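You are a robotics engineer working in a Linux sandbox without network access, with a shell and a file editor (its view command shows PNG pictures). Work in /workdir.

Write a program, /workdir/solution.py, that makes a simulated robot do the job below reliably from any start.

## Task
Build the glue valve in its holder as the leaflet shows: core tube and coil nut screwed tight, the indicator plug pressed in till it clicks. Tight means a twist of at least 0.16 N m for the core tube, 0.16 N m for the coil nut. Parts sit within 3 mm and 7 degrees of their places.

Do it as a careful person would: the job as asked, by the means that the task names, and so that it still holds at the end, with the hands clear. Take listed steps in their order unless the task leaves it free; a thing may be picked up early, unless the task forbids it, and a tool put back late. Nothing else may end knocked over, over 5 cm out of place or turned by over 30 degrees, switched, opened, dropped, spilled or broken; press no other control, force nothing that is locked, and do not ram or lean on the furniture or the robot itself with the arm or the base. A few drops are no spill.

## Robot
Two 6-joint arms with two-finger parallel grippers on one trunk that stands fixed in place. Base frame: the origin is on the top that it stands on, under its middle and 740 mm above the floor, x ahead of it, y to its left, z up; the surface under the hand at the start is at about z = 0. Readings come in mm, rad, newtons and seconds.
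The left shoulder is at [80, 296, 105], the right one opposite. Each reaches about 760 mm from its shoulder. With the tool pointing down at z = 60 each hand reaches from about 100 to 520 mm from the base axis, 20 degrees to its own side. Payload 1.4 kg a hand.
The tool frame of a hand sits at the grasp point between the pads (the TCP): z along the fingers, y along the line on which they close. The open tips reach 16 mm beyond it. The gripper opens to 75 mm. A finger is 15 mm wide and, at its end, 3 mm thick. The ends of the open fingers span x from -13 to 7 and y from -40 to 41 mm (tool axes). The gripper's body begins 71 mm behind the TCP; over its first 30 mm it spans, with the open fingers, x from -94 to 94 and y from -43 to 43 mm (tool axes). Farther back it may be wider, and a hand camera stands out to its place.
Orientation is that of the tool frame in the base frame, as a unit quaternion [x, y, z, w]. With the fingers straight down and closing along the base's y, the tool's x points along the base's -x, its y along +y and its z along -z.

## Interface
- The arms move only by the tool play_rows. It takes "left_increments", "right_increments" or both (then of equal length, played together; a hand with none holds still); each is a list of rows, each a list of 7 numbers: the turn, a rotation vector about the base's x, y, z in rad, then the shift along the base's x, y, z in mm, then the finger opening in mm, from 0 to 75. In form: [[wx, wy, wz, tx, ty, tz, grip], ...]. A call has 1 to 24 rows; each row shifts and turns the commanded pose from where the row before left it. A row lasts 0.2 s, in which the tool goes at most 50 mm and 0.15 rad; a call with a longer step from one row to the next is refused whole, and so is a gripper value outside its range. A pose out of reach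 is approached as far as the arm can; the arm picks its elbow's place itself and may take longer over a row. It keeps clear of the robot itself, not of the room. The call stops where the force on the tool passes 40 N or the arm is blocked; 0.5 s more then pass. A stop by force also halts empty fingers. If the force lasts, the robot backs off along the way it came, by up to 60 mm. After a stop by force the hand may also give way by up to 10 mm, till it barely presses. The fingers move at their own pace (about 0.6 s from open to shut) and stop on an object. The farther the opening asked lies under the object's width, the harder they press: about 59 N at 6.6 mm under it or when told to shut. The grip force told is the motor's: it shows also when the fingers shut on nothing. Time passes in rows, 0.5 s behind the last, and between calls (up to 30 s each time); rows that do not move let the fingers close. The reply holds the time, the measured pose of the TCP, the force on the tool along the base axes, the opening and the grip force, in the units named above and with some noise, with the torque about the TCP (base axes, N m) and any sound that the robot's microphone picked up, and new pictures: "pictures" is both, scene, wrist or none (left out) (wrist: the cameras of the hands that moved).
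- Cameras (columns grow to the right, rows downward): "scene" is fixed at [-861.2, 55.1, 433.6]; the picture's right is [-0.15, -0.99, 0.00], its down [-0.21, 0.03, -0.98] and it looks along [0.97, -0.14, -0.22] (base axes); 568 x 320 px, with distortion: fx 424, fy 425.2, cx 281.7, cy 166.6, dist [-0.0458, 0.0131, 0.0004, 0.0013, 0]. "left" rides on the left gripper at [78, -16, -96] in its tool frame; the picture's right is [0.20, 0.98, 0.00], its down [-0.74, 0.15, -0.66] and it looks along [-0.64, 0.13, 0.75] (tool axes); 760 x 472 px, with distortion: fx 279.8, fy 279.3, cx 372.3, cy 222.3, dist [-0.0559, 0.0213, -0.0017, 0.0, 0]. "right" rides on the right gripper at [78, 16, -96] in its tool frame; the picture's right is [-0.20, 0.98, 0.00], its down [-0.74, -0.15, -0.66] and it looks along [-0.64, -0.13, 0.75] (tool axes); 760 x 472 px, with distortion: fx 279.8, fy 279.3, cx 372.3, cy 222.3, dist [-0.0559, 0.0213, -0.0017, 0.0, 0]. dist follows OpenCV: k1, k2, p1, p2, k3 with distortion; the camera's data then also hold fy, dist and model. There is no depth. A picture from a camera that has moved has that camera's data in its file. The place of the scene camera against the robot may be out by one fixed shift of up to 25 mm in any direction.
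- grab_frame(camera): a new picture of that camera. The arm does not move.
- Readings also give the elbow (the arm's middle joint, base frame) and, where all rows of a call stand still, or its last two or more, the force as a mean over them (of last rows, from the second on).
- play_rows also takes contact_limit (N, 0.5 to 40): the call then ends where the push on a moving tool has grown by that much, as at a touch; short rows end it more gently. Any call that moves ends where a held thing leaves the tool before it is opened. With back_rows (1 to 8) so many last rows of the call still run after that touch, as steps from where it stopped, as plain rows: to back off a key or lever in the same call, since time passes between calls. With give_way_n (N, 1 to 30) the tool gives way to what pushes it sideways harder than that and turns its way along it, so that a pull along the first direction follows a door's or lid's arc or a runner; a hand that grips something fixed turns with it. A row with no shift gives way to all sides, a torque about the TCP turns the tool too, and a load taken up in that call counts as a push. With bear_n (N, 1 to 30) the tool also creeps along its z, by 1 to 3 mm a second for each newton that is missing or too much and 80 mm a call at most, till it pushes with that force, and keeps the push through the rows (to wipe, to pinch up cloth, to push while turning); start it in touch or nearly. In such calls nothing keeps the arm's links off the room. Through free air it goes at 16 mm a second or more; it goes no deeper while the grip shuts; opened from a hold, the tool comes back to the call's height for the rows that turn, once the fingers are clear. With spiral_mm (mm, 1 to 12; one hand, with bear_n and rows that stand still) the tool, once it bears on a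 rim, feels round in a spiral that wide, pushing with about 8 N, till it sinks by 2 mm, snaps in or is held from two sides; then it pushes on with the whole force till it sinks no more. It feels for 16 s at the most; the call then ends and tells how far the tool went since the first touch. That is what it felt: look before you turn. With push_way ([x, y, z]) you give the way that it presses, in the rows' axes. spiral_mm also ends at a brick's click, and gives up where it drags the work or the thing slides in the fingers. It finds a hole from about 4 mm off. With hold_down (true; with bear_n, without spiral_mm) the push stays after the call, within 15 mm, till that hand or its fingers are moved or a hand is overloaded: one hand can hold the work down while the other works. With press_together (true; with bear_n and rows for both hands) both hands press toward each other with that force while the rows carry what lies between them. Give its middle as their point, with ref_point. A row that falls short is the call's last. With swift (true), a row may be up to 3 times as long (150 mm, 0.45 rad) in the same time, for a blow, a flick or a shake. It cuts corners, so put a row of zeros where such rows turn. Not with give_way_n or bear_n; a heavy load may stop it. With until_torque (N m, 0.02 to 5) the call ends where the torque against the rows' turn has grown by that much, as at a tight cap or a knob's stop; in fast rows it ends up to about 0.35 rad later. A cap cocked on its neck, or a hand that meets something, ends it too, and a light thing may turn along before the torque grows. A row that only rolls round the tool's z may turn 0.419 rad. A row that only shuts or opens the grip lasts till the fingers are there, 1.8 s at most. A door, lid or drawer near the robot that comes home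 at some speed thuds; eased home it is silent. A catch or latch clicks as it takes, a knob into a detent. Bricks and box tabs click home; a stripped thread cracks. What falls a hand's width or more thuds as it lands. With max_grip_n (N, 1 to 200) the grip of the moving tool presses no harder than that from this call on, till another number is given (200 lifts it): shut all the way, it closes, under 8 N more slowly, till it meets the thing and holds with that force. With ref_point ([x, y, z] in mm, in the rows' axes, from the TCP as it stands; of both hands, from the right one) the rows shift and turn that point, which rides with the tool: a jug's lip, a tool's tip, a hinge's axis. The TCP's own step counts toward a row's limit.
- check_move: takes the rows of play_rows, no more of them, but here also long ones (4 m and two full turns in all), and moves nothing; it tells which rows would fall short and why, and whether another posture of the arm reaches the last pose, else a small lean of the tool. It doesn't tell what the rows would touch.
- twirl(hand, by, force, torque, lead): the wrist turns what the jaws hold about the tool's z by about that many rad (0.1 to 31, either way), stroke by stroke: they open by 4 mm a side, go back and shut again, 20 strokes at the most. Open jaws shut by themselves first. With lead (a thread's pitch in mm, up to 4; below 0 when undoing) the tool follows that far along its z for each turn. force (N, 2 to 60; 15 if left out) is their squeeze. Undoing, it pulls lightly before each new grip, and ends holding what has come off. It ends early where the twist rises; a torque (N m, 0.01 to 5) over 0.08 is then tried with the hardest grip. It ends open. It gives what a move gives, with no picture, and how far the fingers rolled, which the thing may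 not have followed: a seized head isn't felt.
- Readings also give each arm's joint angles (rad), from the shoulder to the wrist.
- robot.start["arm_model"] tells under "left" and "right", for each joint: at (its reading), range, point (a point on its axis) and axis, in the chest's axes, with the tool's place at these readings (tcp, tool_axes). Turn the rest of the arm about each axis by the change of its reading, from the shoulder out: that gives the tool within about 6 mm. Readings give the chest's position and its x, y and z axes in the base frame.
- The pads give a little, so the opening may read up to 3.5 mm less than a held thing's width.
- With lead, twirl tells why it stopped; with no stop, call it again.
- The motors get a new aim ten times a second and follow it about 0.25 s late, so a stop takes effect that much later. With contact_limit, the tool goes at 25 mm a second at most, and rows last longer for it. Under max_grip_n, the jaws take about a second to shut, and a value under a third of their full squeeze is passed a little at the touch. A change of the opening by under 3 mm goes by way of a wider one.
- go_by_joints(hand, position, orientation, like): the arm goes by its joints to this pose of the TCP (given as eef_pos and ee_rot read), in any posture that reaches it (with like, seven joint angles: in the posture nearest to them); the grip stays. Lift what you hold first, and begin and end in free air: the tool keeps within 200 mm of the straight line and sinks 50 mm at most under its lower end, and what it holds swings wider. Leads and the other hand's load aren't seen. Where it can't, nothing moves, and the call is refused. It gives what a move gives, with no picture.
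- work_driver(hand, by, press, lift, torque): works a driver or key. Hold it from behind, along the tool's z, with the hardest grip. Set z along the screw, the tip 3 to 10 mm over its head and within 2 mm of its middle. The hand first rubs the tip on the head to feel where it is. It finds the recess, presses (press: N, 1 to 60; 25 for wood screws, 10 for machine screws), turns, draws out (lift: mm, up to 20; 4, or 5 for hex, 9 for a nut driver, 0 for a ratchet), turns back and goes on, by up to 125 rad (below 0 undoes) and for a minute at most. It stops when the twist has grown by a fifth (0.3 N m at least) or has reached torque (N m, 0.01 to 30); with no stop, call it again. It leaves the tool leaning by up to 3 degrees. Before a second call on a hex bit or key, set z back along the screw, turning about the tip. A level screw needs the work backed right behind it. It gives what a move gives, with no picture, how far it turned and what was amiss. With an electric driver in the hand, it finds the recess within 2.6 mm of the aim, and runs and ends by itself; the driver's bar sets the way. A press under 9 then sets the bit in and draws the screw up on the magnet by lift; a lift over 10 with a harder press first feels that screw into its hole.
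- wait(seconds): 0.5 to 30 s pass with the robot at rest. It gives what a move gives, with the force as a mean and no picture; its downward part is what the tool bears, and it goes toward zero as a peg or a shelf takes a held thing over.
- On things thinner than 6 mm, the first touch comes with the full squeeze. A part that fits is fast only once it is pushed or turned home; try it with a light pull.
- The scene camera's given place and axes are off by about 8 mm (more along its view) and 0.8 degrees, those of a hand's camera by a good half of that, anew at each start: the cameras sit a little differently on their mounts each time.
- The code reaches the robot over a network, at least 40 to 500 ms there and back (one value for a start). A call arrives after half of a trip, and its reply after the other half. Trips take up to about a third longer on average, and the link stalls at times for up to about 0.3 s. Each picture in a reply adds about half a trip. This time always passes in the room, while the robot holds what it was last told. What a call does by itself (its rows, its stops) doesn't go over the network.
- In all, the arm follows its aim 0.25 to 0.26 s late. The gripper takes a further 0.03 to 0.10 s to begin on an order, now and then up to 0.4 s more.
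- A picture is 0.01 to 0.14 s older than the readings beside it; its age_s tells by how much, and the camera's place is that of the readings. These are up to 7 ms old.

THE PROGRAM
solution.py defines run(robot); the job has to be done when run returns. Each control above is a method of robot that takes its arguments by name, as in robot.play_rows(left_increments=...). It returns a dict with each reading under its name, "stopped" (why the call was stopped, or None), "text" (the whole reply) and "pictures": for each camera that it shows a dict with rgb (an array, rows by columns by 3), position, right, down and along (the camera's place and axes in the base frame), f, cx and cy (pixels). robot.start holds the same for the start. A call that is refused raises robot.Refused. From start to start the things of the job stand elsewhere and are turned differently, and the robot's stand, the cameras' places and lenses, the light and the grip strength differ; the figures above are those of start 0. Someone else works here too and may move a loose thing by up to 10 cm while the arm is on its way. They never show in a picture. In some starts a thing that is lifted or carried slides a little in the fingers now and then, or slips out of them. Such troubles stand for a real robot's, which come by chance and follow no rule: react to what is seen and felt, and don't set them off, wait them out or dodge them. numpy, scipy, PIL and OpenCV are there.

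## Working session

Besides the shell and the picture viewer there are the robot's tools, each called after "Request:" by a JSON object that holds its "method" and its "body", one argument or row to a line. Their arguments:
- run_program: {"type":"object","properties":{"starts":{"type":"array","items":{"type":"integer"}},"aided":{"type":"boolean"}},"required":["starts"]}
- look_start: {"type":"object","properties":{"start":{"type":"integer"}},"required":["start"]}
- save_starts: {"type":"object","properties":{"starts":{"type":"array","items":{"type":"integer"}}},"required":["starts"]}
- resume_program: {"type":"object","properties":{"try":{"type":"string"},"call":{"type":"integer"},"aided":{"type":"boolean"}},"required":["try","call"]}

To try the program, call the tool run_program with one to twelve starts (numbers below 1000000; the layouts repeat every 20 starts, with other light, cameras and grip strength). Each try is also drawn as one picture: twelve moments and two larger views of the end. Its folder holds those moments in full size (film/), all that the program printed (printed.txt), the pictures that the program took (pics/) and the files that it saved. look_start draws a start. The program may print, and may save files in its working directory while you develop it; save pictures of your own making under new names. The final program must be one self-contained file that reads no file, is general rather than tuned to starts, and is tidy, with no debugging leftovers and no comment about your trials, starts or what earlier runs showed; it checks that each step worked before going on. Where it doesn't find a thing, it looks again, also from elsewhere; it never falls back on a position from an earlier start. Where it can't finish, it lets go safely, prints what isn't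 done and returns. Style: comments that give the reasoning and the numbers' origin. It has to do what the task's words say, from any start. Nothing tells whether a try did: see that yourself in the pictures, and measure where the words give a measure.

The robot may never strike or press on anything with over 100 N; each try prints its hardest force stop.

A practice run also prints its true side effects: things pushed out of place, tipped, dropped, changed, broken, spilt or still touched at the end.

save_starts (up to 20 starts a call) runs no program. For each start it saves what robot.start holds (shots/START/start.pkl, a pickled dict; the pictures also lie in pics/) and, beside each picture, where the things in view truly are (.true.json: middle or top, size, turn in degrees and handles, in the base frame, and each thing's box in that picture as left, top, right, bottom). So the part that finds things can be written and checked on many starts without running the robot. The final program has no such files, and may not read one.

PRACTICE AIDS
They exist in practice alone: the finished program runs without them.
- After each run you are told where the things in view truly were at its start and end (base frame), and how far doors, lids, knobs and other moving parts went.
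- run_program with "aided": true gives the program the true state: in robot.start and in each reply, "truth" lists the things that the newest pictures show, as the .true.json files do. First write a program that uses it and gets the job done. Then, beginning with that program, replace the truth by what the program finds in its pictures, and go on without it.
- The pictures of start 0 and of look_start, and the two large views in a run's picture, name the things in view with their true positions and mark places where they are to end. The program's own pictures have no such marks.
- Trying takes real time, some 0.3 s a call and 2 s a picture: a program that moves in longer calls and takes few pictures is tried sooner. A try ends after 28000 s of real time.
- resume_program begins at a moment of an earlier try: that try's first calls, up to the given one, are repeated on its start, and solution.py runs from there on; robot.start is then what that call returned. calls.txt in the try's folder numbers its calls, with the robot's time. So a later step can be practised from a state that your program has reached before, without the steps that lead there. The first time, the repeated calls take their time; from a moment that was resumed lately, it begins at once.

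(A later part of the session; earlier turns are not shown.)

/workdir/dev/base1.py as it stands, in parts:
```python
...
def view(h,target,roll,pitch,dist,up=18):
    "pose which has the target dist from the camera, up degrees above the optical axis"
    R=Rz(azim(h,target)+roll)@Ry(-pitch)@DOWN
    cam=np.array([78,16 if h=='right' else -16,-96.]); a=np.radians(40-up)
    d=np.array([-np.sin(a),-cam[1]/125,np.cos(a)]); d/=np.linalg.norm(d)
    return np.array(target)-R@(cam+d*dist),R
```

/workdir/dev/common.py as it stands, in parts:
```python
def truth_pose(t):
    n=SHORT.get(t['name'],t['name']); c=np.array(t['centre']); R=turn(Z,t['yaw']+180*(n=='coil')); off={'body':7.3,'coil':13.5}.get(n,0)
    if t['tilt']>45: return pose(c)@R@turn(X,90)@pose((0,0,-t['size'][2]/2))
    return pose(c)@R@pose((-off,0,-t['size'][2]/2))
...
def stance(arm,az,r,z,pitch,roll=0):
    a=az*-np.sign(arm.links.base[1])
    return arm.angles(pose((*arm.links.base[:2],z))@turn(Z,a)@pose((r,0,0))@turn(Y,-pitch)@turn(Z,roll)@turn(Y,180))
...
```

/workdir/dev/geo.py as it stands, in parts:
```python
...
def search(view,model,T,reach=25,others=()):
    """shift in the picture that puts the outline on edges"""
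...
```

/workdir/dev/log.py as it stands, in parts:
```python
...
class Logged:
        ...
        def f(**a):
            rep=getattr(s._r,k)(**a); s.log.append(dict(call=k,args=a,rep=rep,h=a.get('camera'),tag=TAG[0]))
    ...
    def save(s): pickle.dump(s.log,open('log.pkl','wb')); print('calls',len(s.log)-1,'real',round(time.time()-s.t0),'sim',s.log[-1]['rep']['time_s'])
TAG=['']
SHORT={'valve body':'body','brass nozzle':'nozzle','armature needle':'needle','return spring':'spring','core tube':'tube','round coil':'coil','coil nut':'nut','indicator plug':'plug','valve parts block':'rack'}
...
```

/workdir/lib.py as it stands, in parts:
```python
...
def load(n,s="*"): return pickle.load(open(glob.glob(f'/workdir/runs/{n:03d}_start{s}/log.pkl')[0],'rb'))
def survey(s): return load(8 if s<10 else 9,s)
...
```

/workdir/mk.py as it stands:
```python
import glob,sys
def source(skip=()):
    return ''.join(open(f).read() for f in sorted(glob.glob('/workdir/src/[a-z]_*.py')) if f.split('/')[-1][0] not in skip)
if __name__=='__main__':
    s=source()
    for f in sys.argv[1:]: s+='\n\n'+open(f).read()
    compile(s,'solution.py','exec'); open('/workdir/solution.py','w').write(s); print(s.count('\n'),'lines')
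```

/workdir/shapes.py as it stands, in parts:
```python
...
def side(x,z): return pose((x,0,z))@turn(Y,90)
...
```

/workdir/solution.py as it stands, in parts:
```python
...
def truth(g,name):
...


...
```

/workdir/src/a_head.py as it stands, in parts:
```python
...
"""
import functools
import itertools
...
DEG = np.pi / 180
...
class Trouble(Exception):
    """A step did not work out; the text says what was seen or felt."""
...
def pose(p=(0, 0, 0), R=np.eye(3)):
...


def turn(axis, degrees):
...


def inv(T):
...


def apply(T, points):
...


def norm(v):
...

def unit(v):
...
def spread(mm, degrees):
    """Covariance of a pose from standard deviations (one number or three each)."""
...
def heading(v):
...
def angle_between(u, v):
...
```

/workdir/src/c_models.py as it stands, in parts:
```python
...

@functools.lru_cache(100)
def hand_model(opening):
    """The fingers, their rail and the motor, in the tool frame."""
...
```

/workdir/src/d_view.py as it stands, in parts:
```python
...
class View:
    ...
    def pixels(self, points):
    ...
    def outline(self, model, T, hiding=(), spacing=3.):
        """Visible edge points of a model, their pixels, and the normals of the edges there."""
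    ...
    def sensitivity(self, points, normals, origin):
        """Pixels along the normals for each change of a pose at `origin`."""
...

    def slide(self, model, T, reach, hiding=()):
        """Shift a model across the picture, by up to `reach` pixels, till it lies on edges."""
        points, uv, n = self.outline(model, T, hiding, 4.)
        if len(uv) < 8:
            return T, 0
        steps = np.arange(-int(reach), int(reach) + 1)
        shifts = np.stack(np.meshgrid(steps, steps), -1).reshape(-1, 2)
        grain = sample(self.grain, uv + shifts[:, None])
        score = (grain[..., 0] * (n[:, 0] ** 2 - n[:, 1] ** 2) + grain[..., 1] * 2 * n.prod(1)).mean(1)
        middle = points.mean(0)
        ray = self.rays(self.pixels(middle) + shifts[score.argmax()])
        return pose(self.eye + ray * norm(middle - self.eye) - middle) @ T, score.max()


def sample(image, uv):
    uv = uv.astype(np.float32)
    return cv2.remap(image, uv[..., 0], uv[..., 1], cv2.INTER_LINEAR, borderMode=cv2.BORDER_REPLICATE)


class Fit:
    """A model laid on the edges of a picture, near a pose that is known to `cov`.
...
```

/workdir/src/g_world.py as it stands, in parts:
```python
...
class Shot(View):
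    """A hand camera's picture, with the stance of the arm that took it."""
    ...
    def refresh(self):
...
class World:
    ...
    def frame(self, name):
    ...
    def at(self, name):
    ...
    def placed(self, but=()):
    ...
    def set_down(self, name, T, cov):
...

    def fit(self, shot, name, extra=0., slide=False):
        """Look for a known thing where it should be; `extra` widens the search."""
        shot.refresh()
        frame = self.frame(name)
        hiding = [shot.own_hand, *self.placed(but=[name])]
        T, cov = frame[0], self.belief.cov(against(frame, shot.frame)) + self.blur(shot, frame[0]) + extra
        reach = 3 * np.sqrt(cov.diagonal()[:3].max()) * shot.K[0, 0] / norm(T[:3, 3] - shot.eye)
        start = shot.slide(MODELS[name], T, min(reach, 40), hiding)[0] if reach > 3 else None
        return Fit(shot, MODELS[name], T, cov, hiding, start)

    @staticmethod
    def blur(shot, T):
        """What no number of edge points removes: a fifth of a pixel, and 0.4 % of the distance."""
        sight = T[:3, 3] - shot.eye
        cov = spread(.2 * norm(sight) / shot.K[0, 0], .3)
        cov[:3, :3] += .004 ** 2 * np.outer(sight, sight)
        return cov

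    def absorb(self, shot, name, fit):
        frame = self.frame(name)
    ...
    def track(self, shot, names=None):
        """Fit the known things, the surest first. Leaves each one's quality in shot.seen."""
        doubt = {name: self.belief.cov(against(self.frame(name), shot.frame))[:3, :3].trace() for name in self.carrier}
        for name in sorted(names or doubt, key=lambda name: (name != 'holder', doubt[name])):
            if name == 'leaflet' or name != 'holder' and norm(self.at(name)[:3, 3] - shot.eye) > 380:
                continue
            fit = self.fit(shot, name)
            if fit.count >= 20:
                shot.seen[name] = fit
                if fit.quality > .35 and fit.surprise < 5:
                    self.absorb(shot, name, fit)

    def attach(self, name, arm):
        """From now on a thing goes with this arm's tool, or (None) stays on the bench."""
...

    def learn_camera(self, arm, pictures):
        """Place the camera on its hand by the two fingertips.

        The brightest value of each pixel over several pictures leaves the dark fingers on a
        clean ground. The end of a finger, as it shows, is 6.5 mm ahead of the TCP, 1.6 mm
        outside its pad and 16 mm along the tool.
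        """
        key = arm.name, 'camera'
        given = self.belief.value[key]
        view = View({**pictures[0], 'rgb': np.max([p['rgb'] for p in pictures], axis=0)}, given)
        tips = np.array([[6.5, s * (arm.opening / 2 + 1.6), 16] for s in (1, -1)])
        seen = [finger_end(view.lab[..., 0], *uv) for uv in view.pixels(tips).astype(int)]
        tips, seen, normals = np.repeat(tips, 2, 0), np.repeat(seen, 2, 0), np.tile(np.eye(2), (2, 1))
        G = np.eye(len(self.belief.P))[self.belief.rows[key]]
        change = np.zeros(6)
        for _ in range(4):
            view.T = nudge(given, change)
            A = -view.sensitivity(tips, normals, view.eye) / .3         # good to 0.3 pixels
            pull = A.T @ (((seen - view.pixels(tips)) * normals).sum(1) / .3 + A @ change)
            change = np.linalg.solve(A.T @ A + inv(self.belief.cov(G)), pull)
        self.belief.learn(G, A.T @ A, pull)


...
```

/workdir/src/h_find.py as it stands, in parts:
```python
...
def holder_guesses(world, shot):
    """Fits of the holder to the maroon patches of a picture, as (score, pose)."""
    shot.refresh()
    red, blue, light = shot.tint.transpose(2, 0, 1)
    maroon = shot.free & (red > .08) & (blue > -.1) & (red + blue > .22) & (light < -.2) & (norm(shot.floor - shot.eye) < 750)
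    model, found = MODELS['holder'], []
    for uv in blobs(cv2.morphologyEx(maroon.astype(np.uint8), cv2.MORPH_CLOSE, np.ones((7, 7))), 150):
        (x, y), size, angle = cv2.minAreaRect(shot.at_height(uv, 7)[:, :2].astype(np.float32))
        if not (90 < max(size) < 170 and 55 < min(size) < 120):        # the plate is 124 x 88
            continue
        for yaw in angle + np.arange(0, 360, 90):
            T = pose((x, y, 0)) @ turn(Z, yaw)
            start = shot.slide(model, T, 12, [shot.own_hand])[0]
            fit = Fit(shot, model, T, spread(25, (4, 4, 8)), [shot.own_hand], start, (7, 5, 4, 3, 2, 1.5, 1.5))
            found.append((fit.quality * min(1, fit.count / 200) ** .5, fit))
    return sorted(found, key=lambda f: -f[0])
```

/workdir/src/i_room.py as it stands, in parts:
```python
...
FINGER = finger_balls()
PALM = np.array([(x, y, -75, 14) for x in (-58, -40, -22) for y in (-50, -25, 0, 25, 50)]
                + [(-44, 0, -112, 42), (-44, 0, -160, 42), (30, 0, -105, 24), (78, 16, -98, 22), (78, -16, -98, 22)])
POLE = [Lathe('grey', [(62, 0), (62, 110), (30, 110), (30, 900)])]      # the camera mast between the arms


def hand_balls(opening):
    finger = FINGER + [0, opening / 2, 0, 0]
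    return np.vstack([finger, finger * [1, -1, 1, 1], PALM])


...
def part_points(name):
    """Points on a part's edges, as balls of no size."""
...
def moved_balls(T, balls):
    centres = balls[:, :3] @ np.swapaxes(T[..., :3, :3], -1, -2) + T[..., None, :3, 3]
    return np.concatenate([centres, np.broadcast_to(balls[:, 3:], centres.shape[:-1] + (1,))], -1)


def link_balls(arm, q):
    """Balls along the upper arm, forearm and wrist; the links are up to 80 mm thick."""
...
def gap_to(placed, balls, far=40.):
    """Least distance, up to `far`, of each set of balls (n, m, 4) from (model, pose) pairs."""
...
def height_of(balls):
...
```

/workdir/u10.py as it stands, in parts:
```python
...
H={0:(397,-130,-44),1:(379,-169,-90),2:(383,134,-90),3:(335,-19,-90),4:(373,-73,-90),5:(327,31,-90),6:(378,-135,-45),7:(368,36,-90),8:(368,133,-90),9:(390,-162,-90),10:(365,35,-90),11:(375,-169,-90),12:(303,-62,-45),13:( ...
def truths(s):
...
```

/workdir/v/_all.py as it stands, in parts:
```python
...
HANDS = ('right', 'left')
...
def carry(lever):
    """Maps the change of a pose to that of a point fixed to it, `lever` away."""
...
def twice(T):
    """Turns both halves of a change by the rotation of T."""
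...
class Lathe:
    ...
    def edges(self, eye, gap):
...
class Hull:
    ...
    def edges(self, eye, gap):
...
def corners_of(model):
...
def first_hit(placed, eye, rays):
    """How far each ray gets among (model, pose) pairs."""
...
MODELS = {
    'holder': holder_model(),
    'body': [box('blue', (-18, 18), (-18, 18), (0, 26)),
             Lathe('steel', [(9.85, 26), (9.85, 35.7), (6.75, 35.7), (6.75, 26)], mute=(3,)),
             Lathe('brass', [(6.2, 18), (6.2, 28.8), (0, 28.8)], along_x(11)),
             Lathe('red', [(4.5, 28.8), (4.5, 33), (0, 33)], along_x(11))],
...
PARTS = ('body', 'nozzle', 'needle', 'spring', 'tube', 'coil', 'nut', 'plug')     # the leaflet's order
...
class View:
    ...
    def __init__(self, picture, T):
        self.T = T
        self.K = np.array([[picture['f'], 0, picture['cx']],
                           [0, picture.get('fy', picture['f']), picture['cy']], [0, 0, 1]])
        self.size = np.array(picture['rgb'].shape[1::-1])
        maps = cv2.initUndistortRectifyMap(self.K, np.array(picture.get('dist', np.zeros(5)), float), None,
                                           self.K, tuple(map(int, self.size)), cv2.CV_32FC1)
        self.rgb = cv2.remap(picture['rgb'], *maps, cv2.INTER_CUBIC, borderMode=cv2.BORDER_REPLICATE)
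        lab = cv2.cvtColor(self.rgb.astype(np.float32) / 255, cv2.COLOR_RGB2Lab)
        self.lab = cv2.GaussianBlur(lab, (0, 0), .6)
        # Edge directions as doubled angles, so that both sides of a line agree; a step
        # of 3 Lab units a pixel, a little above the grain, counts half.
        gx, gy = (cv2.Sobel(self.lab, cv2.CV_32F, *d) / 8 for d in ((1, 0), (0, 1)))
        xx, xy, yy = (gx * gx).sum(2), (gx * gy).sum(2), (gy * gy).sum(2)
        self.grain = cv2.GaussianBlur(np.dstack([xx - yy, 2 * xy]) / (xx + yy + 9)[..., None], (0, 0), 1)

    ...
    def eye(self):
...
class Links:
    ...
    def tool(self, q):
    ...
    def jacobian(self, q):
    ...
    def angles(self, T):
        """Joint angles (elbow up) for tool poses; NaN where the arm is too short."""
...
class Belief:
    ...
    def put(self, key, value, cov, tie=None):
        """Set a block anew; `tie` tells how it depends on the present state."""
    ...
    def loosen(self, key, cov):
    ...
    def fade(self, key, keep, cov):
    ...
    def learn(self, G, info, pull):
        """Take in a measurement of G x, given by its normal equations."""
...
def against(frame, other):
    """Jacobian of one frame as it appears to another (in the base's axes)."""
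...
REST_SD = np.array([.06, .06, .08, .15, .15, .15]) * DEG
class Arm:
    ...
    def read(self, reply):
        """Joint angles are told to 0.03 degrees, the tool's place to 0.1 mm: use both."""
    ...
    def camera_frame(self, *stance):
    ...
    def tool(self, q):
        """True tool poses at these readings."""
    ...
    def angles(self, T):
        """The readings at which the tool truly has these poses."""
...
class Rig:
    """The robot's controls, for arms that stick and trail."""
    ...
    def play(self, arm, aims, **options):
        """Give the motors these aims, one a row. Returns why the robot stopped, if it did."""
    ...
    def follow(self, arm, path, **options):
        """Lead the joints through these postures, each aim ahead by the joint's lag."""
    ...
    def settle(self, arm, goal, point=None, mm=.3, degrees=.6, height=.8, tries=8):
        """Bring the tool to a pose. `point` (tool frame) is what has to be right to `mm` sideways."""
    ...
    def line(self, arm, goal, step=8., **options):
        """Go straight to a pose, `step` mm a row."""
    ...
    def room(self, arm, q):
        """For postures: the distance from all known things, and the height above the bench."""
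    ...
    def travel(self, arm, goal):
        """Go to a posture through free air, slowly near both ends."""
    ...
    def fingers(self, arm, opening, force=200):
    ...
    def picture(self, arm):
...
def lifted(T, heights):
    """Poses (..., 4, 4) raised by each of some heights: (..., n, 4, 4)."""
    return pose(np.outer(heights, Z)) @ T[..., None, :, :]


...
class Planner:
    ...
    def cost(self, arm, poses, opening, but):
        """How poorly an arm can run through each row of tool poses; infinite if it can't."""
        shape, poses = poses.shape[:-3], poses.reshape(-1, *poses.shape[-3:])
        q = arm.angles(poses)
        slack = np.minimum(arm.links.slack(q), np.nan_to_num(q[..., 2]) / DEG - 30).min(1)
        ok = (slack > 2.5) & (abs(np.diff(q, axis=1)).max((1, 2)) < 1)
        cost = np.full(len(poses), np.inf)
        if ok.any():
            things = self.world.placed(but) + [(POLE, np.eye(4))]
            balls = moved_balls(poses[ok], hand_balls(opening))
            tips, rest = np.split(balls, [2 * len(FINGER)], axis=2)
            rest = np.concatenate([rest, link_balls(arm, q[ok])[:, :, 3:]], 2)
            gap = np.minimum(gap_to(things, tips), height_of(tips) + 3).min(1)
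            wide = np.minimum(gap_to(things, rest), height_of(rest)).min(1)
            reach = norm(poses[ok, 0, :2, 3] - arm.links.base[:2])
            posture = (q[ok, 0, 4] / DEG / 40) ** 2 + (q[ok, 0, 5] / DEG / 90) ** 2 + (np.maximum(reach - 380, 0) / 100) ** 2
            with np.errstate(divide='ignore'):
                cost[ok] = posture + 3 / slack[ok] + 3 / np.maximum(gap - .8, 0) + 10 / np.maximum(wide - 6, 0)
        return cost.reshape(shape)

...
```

```bash
cd /workdir; cat > src/k_plan.py <<'E'


# ---------------------------------------------------------------- where parts go, and how to hold them

class Step:
    """How a part goes in. Heights are those of its origin over the bench.

    clear: it passes over what is built so far. entry: the close fit begins. lead: the hand has to
    bring it this far. seat: it ends. nose: the height on the part that enters first.
    grips: (height of the pads on it, its width there, directions, how poor a hold that is).
    """

    def __init__(self, clear, entry, lead, seat, grips, nose=0, yaws=None, squeeze=30):
        self.clear, self.entry, self.lead, self.seat, self.nose = clear, entry, lead, seat, nose
        self.grips, self.yaws, self.squeeze = grips, yaws, squeeze


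ANY = range(0, 360, 10)
STEPS = {
    'body': Step(41, 35.8, 25.8, 25.8, [(20, 36, (0, 180), 0), (33.5, 19.7, ANY, 3)], yaws=(0,)),
    'nozzle': Step(67, 41, 37.5, 13.8, [(32, 12.9, ANY, 0)], nose=20.8),
    'needle': Step(67, 47, 41, 33.2, [(30, 12.6, ANY, 0)], nose=14.8),
    'spring': Step(87, 81.2, 75, 73.2, [(14, 12, ANY, 0)], squeeze=10),
    'tube': Step(97, 61.7, 57, 51.8, [(28, 17.8, ANY, 0)]),
    'coil': Step(122, 101.8, 66.8, 66.8, [(20, 35.8, ANY, 0), (33.5, 35.8, ANY, 2)], yaws=(180,)),
    'nut': Step(122, 116.8, 112, 102.8, [(11, 27, ANY, 0)]),
    'plug': Step(107, 92.8, 83.8, 83.8, [(22, 17.8, (0, 180), 0), (27, 21.6, (90, 270), 3)], yaws=(0, 180)),
}
PAD = np.array([2.3, 0, 10])        # the middle of a pad's end, in the tool frame
SOCKET = 32.8                       # from the coil's axis to the middle of its socket


def lifted(T, heights):
    """Poses (..., 4, 4) raised by each of some heights: (..., n, 4, 4)."""
    return pose(np.outer(heights, Z)) @ T[..., None, :, :]


@functools.lru_cache
def grasps_of(name):
    """All ways to hold a part with the pads parallel to its axis, as a table.

    `tool` is the tool's pose in the part's frame. Grasps of one `kind` differ only by a turn
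    about that axis. A thin part that lies is held by the very ends of the pads.
    """
    rows = []
    for height, width, directions, poor in STEPS[name].grips:
        for lean, back in itertools.product(np.arange(-150, 151, 7.5), (0, 2, 3.5) if width < 14 else (0, 2)):
            if not back or 40 < abs(lean) < 140:
                tools = pose(height * Z) @ turn(Z, directions) @ turn(Y, 180 - lean) @ pose(-PAD - back * Z)
                free = gap_to([(MODELS[name], np.eye(4))], moved_balls(tools, hand_balls(width + 2))) > .5
                kind = len(rows)
                rows += [(tool, width, d, kind, poor + back / 2) for tool, d in zip(tools[free], np.array(directions)[free])]
    return np.rec.array(rows, [('tool', float, (4, 4)), ('width', float), ('direction', float), ('kind', int), ('poor', float)])


def resting(name, R, spot):
    """The pose in which a part, turned by R, touches the bench with its middle over a spot."""
    points = apply(R, part_points(name)[:, :3])
    return pose(np.r_[spot - (points.min(0) + points.max(0))[:2] / 2, -points[:, 2].min()]) @ R


Move = collections.namedtuple('Move', 'cost arm grasp spot')       # spot None: into the valve


class Planner:
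    def __init__(self, world, name):
        self.world, self.name, self.step, self.grasps = world, name, STEPS[name], grasps_of(name)
        self.things = world.placed(but=[name]) + [(POLE, np.eye(4))]

    def cost(self, arm, poses, openings):
        """How poorly an arm can run through each row of tool poses; infinite if it can't."""
        q = arm.angles(poses)
        slack = np.minimum(arm.links.slack(q), np.nan_to_num(q[..., 2]) / DEG - 30).min(1)
        ok = (slack > 2.5) & (abs(np.diff(q, axis=1)).max((1, 2)) < 1)
        cost = np.full(len(poses), np.inf)
        if ok.any():
            balls = moved_balls(poses[ok], hand_balls(np.broadcast_to(openings, ok.shape)[ok, None]))
            tips, rest = balls[:, :, FINGERTIP], np.concatenate([balls[:, :, ~FINGERTIP], link_balls(arm, q[ok])[:, :, 3:]], 2)
            gap, floor = gap_to(self.things, tips).min(1), height_of(tips).min(1)
            wide = np.minimum(gap_to(self.things, rest), height_of(rest)).min(1)
            reach = norm(poses[ok, 0, :2, 3] - arm.links.base[:2])
            posture = (q[ok, 0, 4] / DEG / 60) ** 2 + (q[ok, 0, 5] / DEG / 100) ** 2 + (np.maximum(reach - 400, 0) / 100) ** 2
            with np.errstate(divide='ignore'):
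                tight = [3, 1, 1, 10] / np.maximum(np.c_[slack[ok], gap - .7, floor - .7, wide - 5], 0)
            cost[ok] = posture + tight.sum(1)
        return cost

    def on_bench(self, arm, T, among=True):
        """The cost of each grasp for taking the part from a pose, or for leaving it there."""
        tools = T @ self.grasps.tool
        ok = among & (abs(tools[:, 2, 1]) < .08) & (tools[:, 2, 2] < -.5)       # pads upright, hand from above
        cost = np.full(len(tools), np.inf)
        if ok.any():
            cost[ok] = self.cost(arm, lifted(tools[ok], (0, 14, 30)), self.grasps.width[ok] + 12)
        return cost + self.grasps.poor + 6 * (1 + tools[:, 2, 2])

    def in_valve(self, arm, tools, widths):
        """The cost of leading the part in with these tool poses (in the frame of its place)."""
        low = place_of(self.world, self.name, self.step.lead) @ tools
        ok = low[:, 2, 2] < -.3
        cost = np.full(len(tools), np.inf)
        cost[ok] = self.cost(arm, lifted(low[ok], np.linspace(0, self.step.clear - self.step.lead, 3)),
                             np.broadcast_to(widths, ok.shape)[ok] + 6)
        # A camera that looks from above tells best how far the part is off to the side.
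        sight = low[:, :3, :3] @ unit(PAD - arm.belief.value[arm.name, 'camera'][:3, 3])
        return cost + 4 * (1 - sight[:, 2] ** 2) + 2 * (1 + low[:, 2, 2])

    def to_valve(self, arm):
        """The cost of each grasp at the valve, with the part turned as suits it best."""
        costs = np.min([self.in_valve(arm, turn(Z, yaw) @ self.grasps.tool, self.grasps.width) for yaw in self.step.yaws or (0,)], 0)
        for kind in () if self.step.yaws else np.unique(self.grasps.kind):
            costs[self.grasps.kind == kind] = costs[self.grasps.kind == kind].min()
        return costs

    def best_yaw(self, arm):
        """How to turn the part in the valve, as it sits in the hand now."""
        yaws = np.array(self.step.yaws or range(0, 360, 5))
        costs = self.in_valve(arm, turn(Z, yaws) @ inv(self.world.belief.value[self.name]), arm.opening)
        return yaws[costs.argmin()] if np.isfinite(costs.min()) else None

    def plan(self, avoid=()):
        """The next move: into the valve, or first to a spot on the bench from where that goes well."""
        T, arms = self.world.at(self.name), list(self.world.arms.values())
        here = np.array([self.on_bench(arm, T) for arm in arms])
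        for move in avoid:                          # what has failed is tried again only if nothing else is left
            here[arms.index(move.arm), norm((self.grasps.tool - move.grasp.tool)[:, :3, :3]).max(1) < .4] += 3
        there = np.array([self.to_valve(arm) for arm in arms])

        def best(costs, extra, spot):
            a, k = np.unravel_index(costs.argmin(), costs.shape)
            return Move(costs[a, k] + extra, arms[a], self.grasps[k], spot)

        moves = [best(here + there, 0, None)]
        if moves[0].cost > there.min() + 9 or np.isinf(there.min()):
            for spot in itertools.islice(self.spots(T), 250):
                onward = min((self.on_bench(arm, spot, c < there.min() + 4) + c).min() for arm, c in zip(arms, there))
                if np.isinf(onward) and T[2, 2] > -.7 and len(moves) + np.isfinite(moves[0].cost) > 1:
                    continue
                leave = np.array([self.on_bench(arm, spot, c < here.min() + 4) for arm, c in zip(arms, here)])
                move = best(here + leave, 0, spot)
                moves += [move._replace(cost=3 + move.cost / 3 + min(onward, 60 - 20 * spot[2, 2]))] * int(np.isfinite(move.cost))
        move = min(moves, key=lambda move: move.cost)
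        if np.isinf(move.cost):
            raise Trouble('neither hand can take the %s where it is' % self.name)
        return move

    def spots(self, T):
        """Poses for the part on free bench before the robot, in a mixed order."""
        chance = np.random.default_rng(1)
        tilts = (-90,) if self.name in ('nozzle', 'needle') else (0,) if T[2, 2] > -.7 else (-90, 90)
        for spot in chance.uniform((190, -330), (430, 330), (3000, 2)):
            if gap_to(self.things, np.array([[[*spot, 10, 0]]]), 100) > 60 and self.world.is_bare(spot, 45):
                yield resting(self.name, turn(Z, chance.uniform(0, 360)) @ turn(Y, chance.choice(tilts)), spot)


def place_of(world, name, height, yaw=0):
    """A part's pose on its way into the valve."""
    return world.at('holder') @ pose((-SOCKET if name == 'plug' else 0, 0, height)) @ turn(Z, yaw)
E
python3 - <<'E'
s=open('/workdir/src/i_room.py').read()
s=s.replace('''def hand_balls(opening):
    finger = FINGER + [0, opening / 2, 0, 0]
    return np.vstack([finger, finger * [1, -1, 1, 1], PALM])
''','''HAND = np.vstack([FINGER, FINGER * [1, -1, 1, 1], PALM])
FINGERTIP = HAND[:, 2] > -25


def hand_balls(opening):
    """The hand's balls for an opening, or for a stack of them."""
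    outward = np.outer(np.repeat([1, -1, 0], [len(FINGER), len(FINGER), len(PALM)]), [0, .5, 0, 0])
    return HAND + np.multiply.outer(opening, outward)
''').replace('''mast between the arms


HAND''','''mast between the arms
HAND''')
s=s.replace("centres = balls[:, :3] @","centres = balls[..., :3] @").replace("np.broadcast_to(balls[:, 3:], centres","np.broadcast_to(balls[..., 3:], centres")
open('/workdir/src/i_room.py','w').write(s)
s=open('/workdir/src/a_head.py').read()
s=s.replace("import functools","import collections\nimport functools")
open('/workdir/src/a_head.py','w').write(s)
s=open('/workdir/src/g_world.py').read()
s=s.replace('''    def fit(self, shot''','''    def is_bare(self, spot, radius):
        return True

    def respin(self, name):
        """Turn a round part that lies about its own axis, till its x is up."""
        up = self.at(name)[2, :2]
        if norm(up) > .5:
            self.belief.value[name] = self.belief.value[name] @ turn(Z, heading(up))

    def fit(self, shot''',1)
open('/workdir/src/g_world.py','w').write(s)
E
cat > u13.py <<'E'
from u10 import *
exec(open('dev/log.py').read()); exec(open('dev/common.py').read())
def scene(s):
    class F: start=survey(s)[0]['rep']
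    g=Rig(F); W=g.world; W.set_down('holder',pose((*H[s][:2],0))@turn(Z,H[s][2]),spread(1,1))
    for n,t in truths(s).items():
        n=SHORT.get(n,n)
        if n in MODELS: W.set_down(n,truth_pose(t),spread(1,1))
    for a in W.arms.values(): a.q=stance(a,0,190,160,3)
    return g
if __name__=='__main__':
  for s in map(int,sys.argv[1:]):
    g=scene(s); W=g.world; o=[]; t=time.time()
    for n in PARTS:
        x=n[:3]
        for k in range(3):
            if not STEPS[n].yaws: W.respin(n)
            try: m=Planner(W,n).plan()
            except Trouble: x+=' ----'; break
            G=m.grasp.tool; x+=f' {m.cost:4.1f}{m.arm.name[0]}{np.copysign(angle_between(G[:3,2],-Z),-G[2,0]):3.0f}'
            if m.spot is None: break
            W.set_down(n,m.spot,spread(1,1))
        o.append(x); W.set_down(n,place_of(W,n,STEPS[n].seat,(STEPS[n].yaws or [0])[0]),spread(1,1))
    print(f'{s:2d}',' | '.join(o),round(time.time()-t),flush=True)
E
export OMP_NUM_THREADS=1; (python3 u13.py 0 1 2 3 4 5 6 7 8 9 > v/p1.txt 2>&1 & sleep 1; python3 u13.py 10 11 12 13 14 15 16 17 18 19 > v/p2.txt 2>&1; wait); cat v/p1.txt v/p2.txt
```

```text
 0 bod  3.9r  0 | noz  3.6r  0 | nee 13.5r-105  8.0r-52 | spr  4.4r  0 | tub  3.6r-15 | coi  9.7r 30 | nut  3.7r  8 | plu  3.8r-15 6
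 1 bod  3.8r -7 | noz  4.4r  0 | nee 12.1l-60 | spr  6.7r -7 | tub  3.4r  8 | coi  3.9r -7 | nut  3.5r-15 | plu  5.4r  8 4
 2 bod  3.5l -7 | noz  3.4l  0 | nee 12.7r 90  8.0l-52 | spr  4.3l  0 | tub  3.1l-15 | coi  7.1l 15 | nut  3.3l  8 | plu  3.9l-15 6
 3 bod  3.1r  0 | noz  4.0l  8 | nee  8.9l-60 | spr  5.1l  8 | tub  3.5r  8 | coi  4.3r 15 | nut  3.6r-15 | plu  4.3l  8 3
 4 bod  5.2l 15 | noz  8.5l 23 | nee  9.6l-52 | spr  7.4l -7 | tub  3.4r  8 | coi  3.6r-22 | nut  5.7r-15 | plu  6.1l 23 3
 5 bod  3.2l -7 | noz  3.9l  0 | nee 13.0r 90  8.2l-60 | spr  4.4l  0 | tub  3.4l  8 | coi  4.5r 15 | nut  3.4l  8 | plu  4.4l  8 7
 6 bod  4.1r -7 | noz  4.7r  0 | nee 13.5r 90  8.7r-60 | spr  4.7r  0 | tub  3.1r-15 | coi  4.1r -7 | nut  3.9r -7 | plu  4.1r-15 5
 7 bod  6.1l-15 | noz  3.8l  8 | nee 13.5r 90  8.3l-52 | spr  5.0l  8 | tub  3.6l-15 | coi  6.6r 23 | nut  5.2l 15 | plu  4.4l  8 6
 8 bod  3.5l-15 | noz  3.2l  0 | nee  8.5l-60 | spr  4.2l  0 | tub  3.3l  8 | coi  5.3l 15 | nut  3.3l  8 | plu  4.2l  0 3
 9 bod  7.4l 23  3.0r -7 | noz  3.8r  0 | nee ---- | spr  5.6r  0 | tub  3.3r-15 | coi  4.3r-15 | nut  3.6r  8 | plu  6.0r  0 9
10 bod  3.1l  0 | noz 11.9l-60 | nee 10.8l-68 | spr  4.9l  0 | tub  4.1r-15 | coi  4.2r-22 | nut  3.5l-15 | plu  4.9l  8 3
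11 bod  7.0l 23  2.9r -7 | noz  3.3r  0 | nee 13.3l-90  7.7r-52 | spr  6.6r -7 | tub  3.2r -7 | coi  4.8r  8 | nut  3.3r  8 | plu  6.2r  0 9
12 bod  3.3r -7 | noz  3.3r  0 | nee 10.4l 68 | spr  4.5r  0 | tub  3.2r-15 | coi  4.2r  8 | nut  3.1r-15 | plu  4.1r-15 3
13 bod  3.6l -7 | noz  3.4l  0 | nee  9.5l-52 | spr  4.2l  0 | tub  4.9l 15 | coi  6.6l  0 | nut  6.3l-22 | plu  3.8l-15 2
14 bod  4.9r-15 | noz  6.2l-15 | nee 10.9l-52 | spr  6.8l -7 | tub  3.4r-15 | coi  4.5r -7 | nut  3.6r  8 | plu  5.3r  8 3
15 bod  4.3l  8 | noz  4.3l  7 | nee 11.2r 68 | spr  5.2l  8 | tub  4.1r-15 | coi  4.6l-15 | nut  5.2r 15 | plu  4.9l  8 2
16 bod  6.3l 15 | noz  3.5l  0 | nee 13.1r 90  8.2l-60 | spr  4.5l  0 | tub  3.8r-15 | coi  4.8r-22 | nut  3.6l-15 | plu  4.1l  8 7
17 bod  3.2r  0 | noz  5.2l  8 | nee  9.3r-60 | spr  5.2l  0 | tub  3.4r-15 | coi  4.1r  8 | nut  3.9l-15 | plu  4.4l  8 3
18 bod  4.0l -7 | noz  3.5l  0 | nee 12.1r 68 | spr  4.2l  0 | tub  3.2l-15 | coi  8.2r 23  3.7l-15 | nut  3.2l-15 | plu  3.8l-15 14
19 bod  3.3l  0 | noz  4.1l -7 | nee 10.4l 68 | spr  5.3l  8 | tub  3.5l-15 | coi  4.7r-22 | nut  4.0l-15 | plu  5.0l 15 2
```

```bash
cd /workdir; tail -2 runs/012_start1/calls.txt; python3 - <<'E'
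s=open('/workdir/src/d_view.py').read()
a=s.index("    def slide("); b=s.index("def sample(")
s=s[:a]+'''    def slide(self, model, T, cov, hiding=()):
        """Shift a model, as far as `cov` (3 x 3) allows, till it lies on edges. Gives pose and score."""
        points, uv, n = self.outline(model, T, hiding, 4.)
        if len(uv) < 8:
            return T, 0
        middle = points.mean(0)
        A = self.sensitivity(np.array([middle, middle]), np.eye(2), middle)[:, :3]
        S = A @ cov @ A.T + .3 * np.eye(2)
        shifts = np.mgrid[-45:46, -45:46].reshape(2, -1).T
        doubt = (shifts @ inv(S) * shifts).sum(1)
        shifts, doubt = shifts[doubt < 11], doubt[doubt < 11]
        grain = sample(self.grain, uv + shifts[:, None])
        score = (grain[..., 0] * (n[:, 0] ** 2 - n[:, 1] ** 2) + grain[..., 1] * 2 * n.prod(1)).mean(1) - doubt / 200
        return pose(cov @ A.T @ inv(S) @ shifts[score.argmax()]) @ T, score.max()


'''+s[b:]
open('/workdir/src/d_view.py','w').write(s)
s=open('/workdir/src/h_find.py').read()
s=s.replace("shot.slide(model, T, 12, [shot.own_hand])[0]","shot.slide(model, T, np.diag([50, 50, 1]), [shot.own_hand])[0]")
open('/workdir/src/h_find.py','w').write(s)
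s=open('/workdir/src/g_world.py').read()
a=s.index("    def fit(self, shot"); b=s.index("    @staticmethod\n    def blur")
s=s[:a]+'''    def hiding(self, shot, but=()):
        hands = [shot.own_hand] + [(hand_model(round(arm.opening)), arm.T) for arm in self.arms.values() if arm is not shot.arm]
        return hands + self.placed(but)

    def fit(self, shot, name, extra=0.):
        """Look for a known thing where it should be; `extra` widens the search."""
        shot.refresh()
        frame, hiding = self.frame(name), self.hiding(shot, but=[name])
        T, cov = frame[0], self.belief.cov(against(frame, shot.frame)) + self.blur(shot, frame[0]) + extra
        middle = carry(T[:3, :3] @ corners_of(MODELS[name]).mean(0))[:3]
        return Fit(shot, MODELS[name], T, cov, hiding, shot.slide(MODELS[name], T, middle @ cov @ middle.T, hiding)[0])

    def slip(self, name):
        """How a held part may slide and turn between the pads (covariance in the tool's axes)."""
        held = self.belief.value[name]
        down = self.carrier[name].T[2, :3] * [1, 0, 1]
        cov = spread((2, .03, 2), (.1, 5, .1))
        cov[:3, :3] += 3 ** 2 * np.outer(down, down)
        return carry(held[:3, 3] - PAD) @ cov @ carry(held[:3, 3] - PAD).T

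'''+s[b:]
s=s.replace('''            fit = self.fit(shot, name)
            if fit.count >= 20:
''','''            fit, arm = self.fit(shot, name), self.carrier[name]
            if arm:
                slid = self.fit(shot, name, twice(arm.T) @ self.slip(name) @ twice(arm.T).T)
                if slid.quality > max(fit.quality + .06, .35):
                    self.belief.loosen(name, self.slip(name))
                    fit = slid
            if fit.count >= 20:
''')
s=s.replace('''    def learn_camera(''','''    def grasped(self, name, arm):
        """The fingers have shut: that moves a part to their middle and its axis into their plane."""
        self.attach(name, arm)
        held = self.belief.value[name]
        lever = held[:3, 2] * (held[:3, 2] @ (PAD - held[:3, 3]))
        self.belief.loosen(name, carry(-lever) @ spread((.25, 1, .25), (2, 1, 2)) @ carry(-lever).T)
        A = np.array([carry(lever)[1] / .2, np.r_[0, 0, 0, np.cross(held[:3, 2], Y)] / (.5 * DEG)])
        miss = -np.array([(held[1, 3] + lever[1]) / .2, held[1, 2] / (.5 * DEG)])
        self.belief.learn(np.eye(len(self.belief.P))[self.belief.rows[name]], A.T @ A, A.T @ miss)

    def learn_camera(''')
open('/workdir/src/g_world.py','w').write(s)
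s=open('/workdir/src/k_plan.py').read()
s=s.replace("PAD = np.array([2.3, 0, 10])        # the middle of a pad's end, in the tool frame\n","")
open('/workdir/src/k_plan.py','w').write(s)
s=open('/workdir/src/c_models.py').read()
s=s.replace("@functools.lru_cache(100)\ndef hand_model","PAD = np.array([2.3, 0, 10])        # the middle of a pad's end, in the tool frame\n\n\n@functools.lru_cache(100)\ndef hand_model")
open('/workdir/src/c_models.py','w').write(s)
E
cat > src/l_handle.py <<'E'


# ---------------------------------------------------------------- taking and leaving parts

class Hands(Rig):
    def other(self, arm):
        return next(other for other in self.world.arms.values() if other is not arm)

    @staticmethod
    def stance(arm, inward, reach, height, pitch):
        """A posture with the tool in the arm's own plane; `inward` and `pitch` in degrees."""
        swivel = turn(Z, -inward * np.sign(arm.links.base[1]))
        return arm.angles(pose((*arm.links.base[:2], height)) @ swivel @ pose(reach * X) @ turn(Y, 180 - pitch))

    def park(self, arm):
        home = self.stance(arm, -10, 180, 160, 3)
        if norm(arm.q - home) > .1:
            self.travel(arm, home)

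    def raised(self, arm, q, mm):
        """A posture with the tool higher by leaning the shoulder back, and no other joint moved."""
        return q - np.multiply.outer(mm, [0, 1, 0, 0, 0, 0]) / -arm.links.jacobian(q)[2, 1]

    def overhead(self, arm, T):
        """A posture over a tool pose, with the hand and its load clear of any loose part."""
        q = arm.angles(pose(30 * Z) @ T)
        return self.raised(arm, q, max(0, 76 - self.room(arm, q[None])[0, 1]))

    def viewpoint(self, arm, points, distances, across=None):
        """A free posture from which the camera shows these points, from the side of `across` if given."""
        target, eye = points.mean(0), self.world.belief.value[arm.name, 'camera'][:3, 3]
        sights = (turn(Z, range(0, 360, 15))[:, None] @ turn(Y, range(110, 180, 12))).reshape(-1, 1, 1, 4, 4)
        # The target stands 22 degrees off the tool's axis: in the picture, and clear of the fingers.
        poses = pose(target) @ sights @ pose(np.outer(distances, -Z))[:, None] @ turn(Z, range(0, 360, 20)) @ turn(Y, 22) @ pose(-eye)
        q = arm.angles(poses.reshape(-1, 4, 4))
        q = q[(arm.links.slack(q) > 5) & (q[:, 2] > 25 * DEG)]
        eyes = arm.tool(q)[:, :3] @ np.r_[eye, 1]
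        merit = -norm(eyes - target) / 150 - (q[:, 4] ** 2 + q[:, 5] ** 2) / 10
        if across is not None:
            merit += 2 * norm(np.cross(unit(target - eyes), unit(across))) + abs(np.cross(unit(target - eyes), unit(across))[:, 2])
        other = self.other(arm)
        hiding, found = self.world.placed() + [(hand_model(round(other.opening)), other.T)], []
        for k in np.argsort(-merit)[:400]:
            if (self.room(arm, q[k:k + 1]) > [35, 76]).all():
                sight = points - eyes[k]
                found.append((merit[k] + 4 * np.mean(first_hit(hiding, eyes[k], unit(sight)) > norm(sight) - 1), k))
                if len(found) == 60:
                    break
        return q[max(found)[1]] if found else None

    def sees(self, arm, name, least=.35):
        fit = self.look(arm).seen.get(name)
        return fit is not None and fit.quality > least and fit.surprise < 5

    def take(self, name, move):
        """Pick a part up. False if it is not where it was, or did not come along."""
        world, arm, grasp = self.world, move.arm, move.grasp
        self.park(self.other(arm))
        self.fingers(arm, min(75, grasp.width + 26))
        self.travel(arm, self.overhead(arm, world.at(name) @ grasp.tool))
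        if not self.sees(arm, name):
            return False
        arm.grip = grasp.width + 12
        self.line(arm, pose(30 * Z) @ world.at(name) @ grasp.tool)
        self.settle(arm, pose(30 * Z) @ world.at(name) @ grasp.tool, PAD, 2.5, 3, 6)
        self.line(arm, pose(14 * Z) @ world.at(name) @ grasp.tool, 5)
        if not self.sees(arm, name):
            return False
        self.settle(arm, pose(14 * Z) @ world.at(name) @ grasp.tool, PAD, 1.2, 1.5, 4)
        self.line(arm, pose(2 * Z) @ world.at(name) @ grasp.tool, 4)
        self.settle(arm, world.at(name) @ grasp.tool, PAD, .7, 1.5, .7)
        if not self.sees(arm, name, .25):
            return False
        self.settle(arm, world.at(name) @ grasp.tool, PAD, .7, 1.5, .7)
        self.fingers(arm, 0, STEPS[name].squeeze)
        world.grasped(name, arm)
        self.look(arm)
        self.line(arm, pose(30 * Z) @ arm.T, 5)
        return self.sees(arm, name)

    def let_go(self, arm, name):
        """Open the fingers a little and lift them clear."""
        self.play(arm, [arm.q])
        self.world.attach(name, None)
        self.fingers(arm, arm.opening + 9)
        self.line(arm, pose(24 * Z) @ arm.T, 4)

    def put_down(self, name, arm, spot):
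        world = self.world
        goal = lambda height: pose(height * Z) @ spot @ inv(world.belief.value[name])
        self.travel(arm, self.overhead(arm, goal(0)))
        self.line(arm, goal(12))
        self.look(arm)
        self.settle(arm, goal(8), PAD, 3, 1, 4)
        self.line(arm, goal(-1), 3)
        self.look(arm)
        self.let_go(arm, name)
        world.belief.loosen(name, spread((2, 2, 1), 2))
        self.look(arm)
E
cat > dev/common.py <<'E'
import sys
def truth_pose(t):
    n=SHORT.get(t['name'],t['name']); c=np.array(t['centre']); R=turn(Z,t['yaw']+180*(n=='coil')); off={'body':7.3,'coil':13.5}.get(n,0)
    if t['tilt']>45: return pose(c)@R@turn(X,90)@pose((0,0,-t['size'][2]/2))
    return pose(c)@R@pose((-off,0,-t['size'][2]/2))
def draw(view,things,hiding=(),pad=14,size=400,text=None,gamma=.75,centre=None,mm=45):
    U=[view.outline(m,T,[t for j,t in enumerate(things) if j!=i]+list(hiding),3.5)[1] for i,(m,T) in enumerate(things)]
    c=view.pixels(centre).clip(-500,1500); r=int(mm*280/norm(centre-view.eye)); k=size/(2*r); lo=c.astype(int)-r
    M=np.array([[k,0,(.5-lo[0])*k-.5],[0,k,(.5-lo[1])*k-.5]])
    im=cv2.warpAffine(np.ascontiguousarray(view.rgb[:,:,::-1]),M,(size,size),flags=cv2.INTER_CUBIC); im=(255*(im/255.)**gamma).astype(np.uint8)
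    for uu,c in zip(U,[(0,255,0),(255,0,255),(0,255,255),(255,255,0),(0,0,255)]*4):
        for p in (uu-lo+.5)*k-.5:
            if 0<=min(p) and max(p)<size: cv2.circle(im,(int(round(p[0]*4)),int(round(p[1]*4))),3,c,-1,cv2.LINE_AA,2)
    im=cv2.rotate(im,cv2.ROTATE_180)
    if text: cv2.putText(im,str(text),(3,15),0,.5,(0,0,0),3); cv2.putText(im,str(text),(3,15),0,.5,(255,255,255),1)
    return im
def now(g): return len(g.robot.log)-1+g.robot.base
def show(g,shot,name,text=''):
    W=g.world; n=now(g); os.makedirs('o',exist_ok=True)
    if name not in W.carrier: print(n,text,'(no %s)'%name); return
    c=apply(W.at(name),corners_of(MODELS[name]).mean(0))
    cv2.imwrite(f'o/{n:04d}.png',draw(shot,W.placed(),W.hiding(shot)[:2],centre=c,text=f'{n} {shot.arm.name[0]} {name} {text}'))
    nose=pose((0,0,STEPS[name].nose if name in STEPS else 0)); T,G=W.frame(name); T2=T@nose
    sd=np.sqrt(W.belief.cov(against((T2,carry(T2[:3,3]-T[:3,3])@G),W.frame('holder'))).diagonal()[:3]); rel=(inv(W.at('holder'))@T2)[:3,3]; t=g.robot.truth.get(name); fresh=any(SHORT.get(x['name'])==name for x in g.reply.get('truth') or [])
    print(n,shot.arm.name[0],text,name,' '.join(f'{k[:3]}={v.quality:.2f}/{v.surprise:.1f}' for k,v in shot.seen.items() if k in(name,'holder') or k=='body' and norm(rel[:2])<50),'| xy',rel[:2],f'z {T[2,3]:.1f} tilt {angle_between(T[:3,2],Z):.1f} sd',sd,*(('| true',t['centre'],'foot',t['foot_top_z'][0],'tilt',t['tilt'],'yaw',t['yaw']) if fresh else ()))
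    g.robot.log[-1]['world']=(dict(W.belief.value),{k:v and v.name for k,v in W.carrier.items()},shot.T,shot.own_hand[1],text,name)
_look=Rig.look
def look(g,arm,*a,**k):
    shot=_look(g,arm,*a,**k); f=sys._getframe(1)
    while f.f_code.co_name in('sees','look','<lambda>','<listcomp>','<genexpr>'): f=f.f_back
    show(g,shot,TAG[0] or 'holder',f.f_code.co_name); return shot
Rig.look=look
def checkpoint(g,tag):
    n=now(g); W=g.world
    pickle.dump((n,W.belief.value,W.belief.P,{k:v and v.name for k,v in W.carrier.items()},{h:{k:v for k,v in a.__dict__.items() if k not in('belief','links')} for h,a in W.arms.items()},{k:v for k,v in W.__dict__.items() if k not in('belief','arms','carrier','shots')}),open(f'ck_{tag}.pkl','wb'))
    print('CHECKPOINT',tag,n)
def restore(R,path,cls=None):
    n,value,P,car,arms,rest=pickle.load(open(path,'rb')); st=R.start; R.start=pickle.load(open(os.path.dirname(path)+'/first.pkl','rb')); pickle.dump(R.start,open('first.pkl','wb')); g=(cls or TOP)(R); R.start=st; R.base=n; W=g.world
    W.belief.value.update(value); W.belief.P=P; W.carrier={k:v and W.arms[v] for k,v in car.items()}; W.__dict__.update(rest)
    for h,d in arms.items(): W.arms[h].__dict__.update(d)
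    return g
TOP=[c for c in globals().values() if isinstance(c,type) and issubclass(c,Rig)][-1]
stance=Hands.stance
def dev_survey(R):
    pickle.dump(R.start,open('first.pkl','wb')); g=TOP(R); W=g.world; shots=[]
    for arm in W.arms.values(): g.travel(arm,stance(arm,0,190,160,3))
    for arm in W.arms.values():
        P=[]
        for a in[(-10,190,165,3),(25,190,165,3),(60,190,165,3),(60,250,235,22),(25,250,235,22),(-10,250,235,22)]:
            g.travel(arm,stance(arm,*a)); P.append(g.picture(arm)); shots.append(Shot(P[-1],arm))
        W.learn_camera(arm,P); g.travel(arm,stance(arm,0,190,160,3))
    G=[(*x[0],sh) for sh in shots if (x:=holder_guesses(W,sh))]; sc,fit,sh0=max(G,key=lambda g:g[0]); T=fit.T
    sight=T[:3,3]-sh0.eye; p=sh0.eye+sight*sh0.eye[2]/-sight[2]
    W.set_down('holder',pose(p)@turn(Z,heading(T[:,0])),spread((30,30,.05),(.05,.05,8)))
    order=[sh0]+sorted([x for x in shots if x is not sh0],key=lambda x:(x.arm is not sh0.arm,norm(x.eye-p)))
    for sh in order: W.belief.fade((sh.arm.name,'rest'),0,np.diag(REST_SD**2)); W.track(sh)
    for n,t in R.truth.items():
        if n in MODELS: W.set_down(n,truth_pose(t),spread((3,3,.2),(.3,.3,2)))
    for sh in order: W.belief.fade((sh.arm.name,'rest'),0,np.diag(REST_SD**2)); W.track(sh,[n for n in W.carrier if n!='holder'])
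    for h in HANDS: W.belief.fade((h,'rest'),0,np.diag(REST_SD**2))
    print('holder',W.at('holder')[:3,3],heading(W.at('holder')[:,0])); checkpoint(g,'survey'); return g
E
cat > dev/steps.py <<'E'
def fetch(g,name):
    W=g.world; TAG[0]=name
    for k in range(3):
        if not STEPS[name].yaws: W.respin(name)
        m=Planner(W,name).plan(); G=m.grasp.tool; print('plan',name,round(m.cost,1),m.arm.name,'lean',np.copysign(angle_between(G[:3,2],-Z),-G[2,0]).round(),None if m.spot is None else m.spot[:3,3])
        ok=g.take(name,m); print('   took',ok,'opening',m.arm.opening)
        if not ok: raise Trouble('not taken')
        if m.spot is None: return m.arm
        g.put_down(name,m.arm,m.spot)
def above(g,arm,name,watch=True):
    W=g.world; step=STEPS[name]; yaw=Planner(W,name).best_yaw(arm); goal=lambda z:place_of(W,name,z,yaw)@inv(W.belief.value[name])
    g.travel(arm,arm.angles(goal(step.clear+2))); g.look(arm); other=g.other(arm)
    if watch:
        pts=np.vstack([apply(W.at(n),part_points(n)[:,:3]) for n in {name,'body'}]); pts=pts[norm(pts-apply(place_of(W,name,step.entry),step.nose*Z))<35]
        q=g.viewpoint(other,pts,(170,200,240,290),apply(W.at(name),step.nose*Z)-arm.camera_frame()[0][:3,3]); print('view',q if q is None else q/DEG)
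        if q is not None: g.travel(other,q); g.look(other)
    return goal
def hover(g,arm,name,goal,off=(0,0,0),watch=False):
    W=g.world; step=STEPS[name]; H=lambda:arm.tool(g.raised(arm,arm.angles(pose(off)@goal(step.entry)),3.)); tip=apply(W.belief.value[name],step.nose*Z)
    if W.at(name)[2,3]>step.entry+8: g.settle(arm,goal(step.clear),tip,1,1.5,3); g.line(arm,pose(2*Z)@H(),4)
    for k in range(4):
        n=now(g); ok=g.settle(arm,H(),tip,.25,1,1); print('   settle',ok,now(g)-n); g.look(arm)
        if watch: g.look(g.other(arm))
        if g.settle(arm,H(),tip,.35,1.3,1.3,tries=0): break
def enter(g,arm,name,depth=4.5):
    W=g.world; step=STEPS[name]; z=W.at(name)[2,3]
    g.follow(arm,g.raised(arm,arm.q,-np.arange(1,z-step.entry+depth,1.))); print('   ENTER z-entry',(W.at(name)[2,3]-step.entry).round(1),'lag',(arm.aim-arm.q)/DEG,g.reply[arm.name+'_force'])
    return W.at(name)[2,3]<step.entry-2
def lower(g,arm,name,goal,z):
    g.line(arm,goal(z),3); g.look(arm); print('   lag',(arm.aim-arm.q)/DEG,g.reply[arm.name+'_force'])
def left(g,arm,name):
    W=g.world; g.let_go(arm,name); yaw=heading((inv(W.at('holder'))@W.at(name))[:,0]); W.belief.put(name,place_of(W,name,STEPS[name].seat,yaw),spread((.4,.4,2),(.5,.5,2)),W.frame('holder')[1]); g.look(arm)
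E
cat > dev/e2.py <<'E'
def run(robot):
    R=Logged(robot)
    try:
        g=restore(R,'/workdir/runs/012_start1/ck_nozzle.pkl'); W=g.world; W.belief.value['nozzle'][2,3]=13.8; name='needle'
        arm=fetch(g,name); goal=above(g,arm,name); checkpoint(g,'above')
        hover(g,arm,name,goal,watch=True); checkpoint(g,'hover')
        if enter(g,arm,name):
            lower(g,arm,name,goal,38); g.look(g.other(arm)); left(g,arm,name); g.look(g.other(arm)); checkpoint(g,name)
        else: g.look(arm)
    except Exception: traceback.print_exc()
    R.save()
E
cat > b.sh <<'E'
cd /workdir; python3 mk.py dev/log.py dev/common.py dev/steps.py dev/${1:-e2}.py
E
chmod +x b.sh; ./b.sh
```

```text
84 167.4 s play_rows
85 168.5 s play_rows
1439 lines
```

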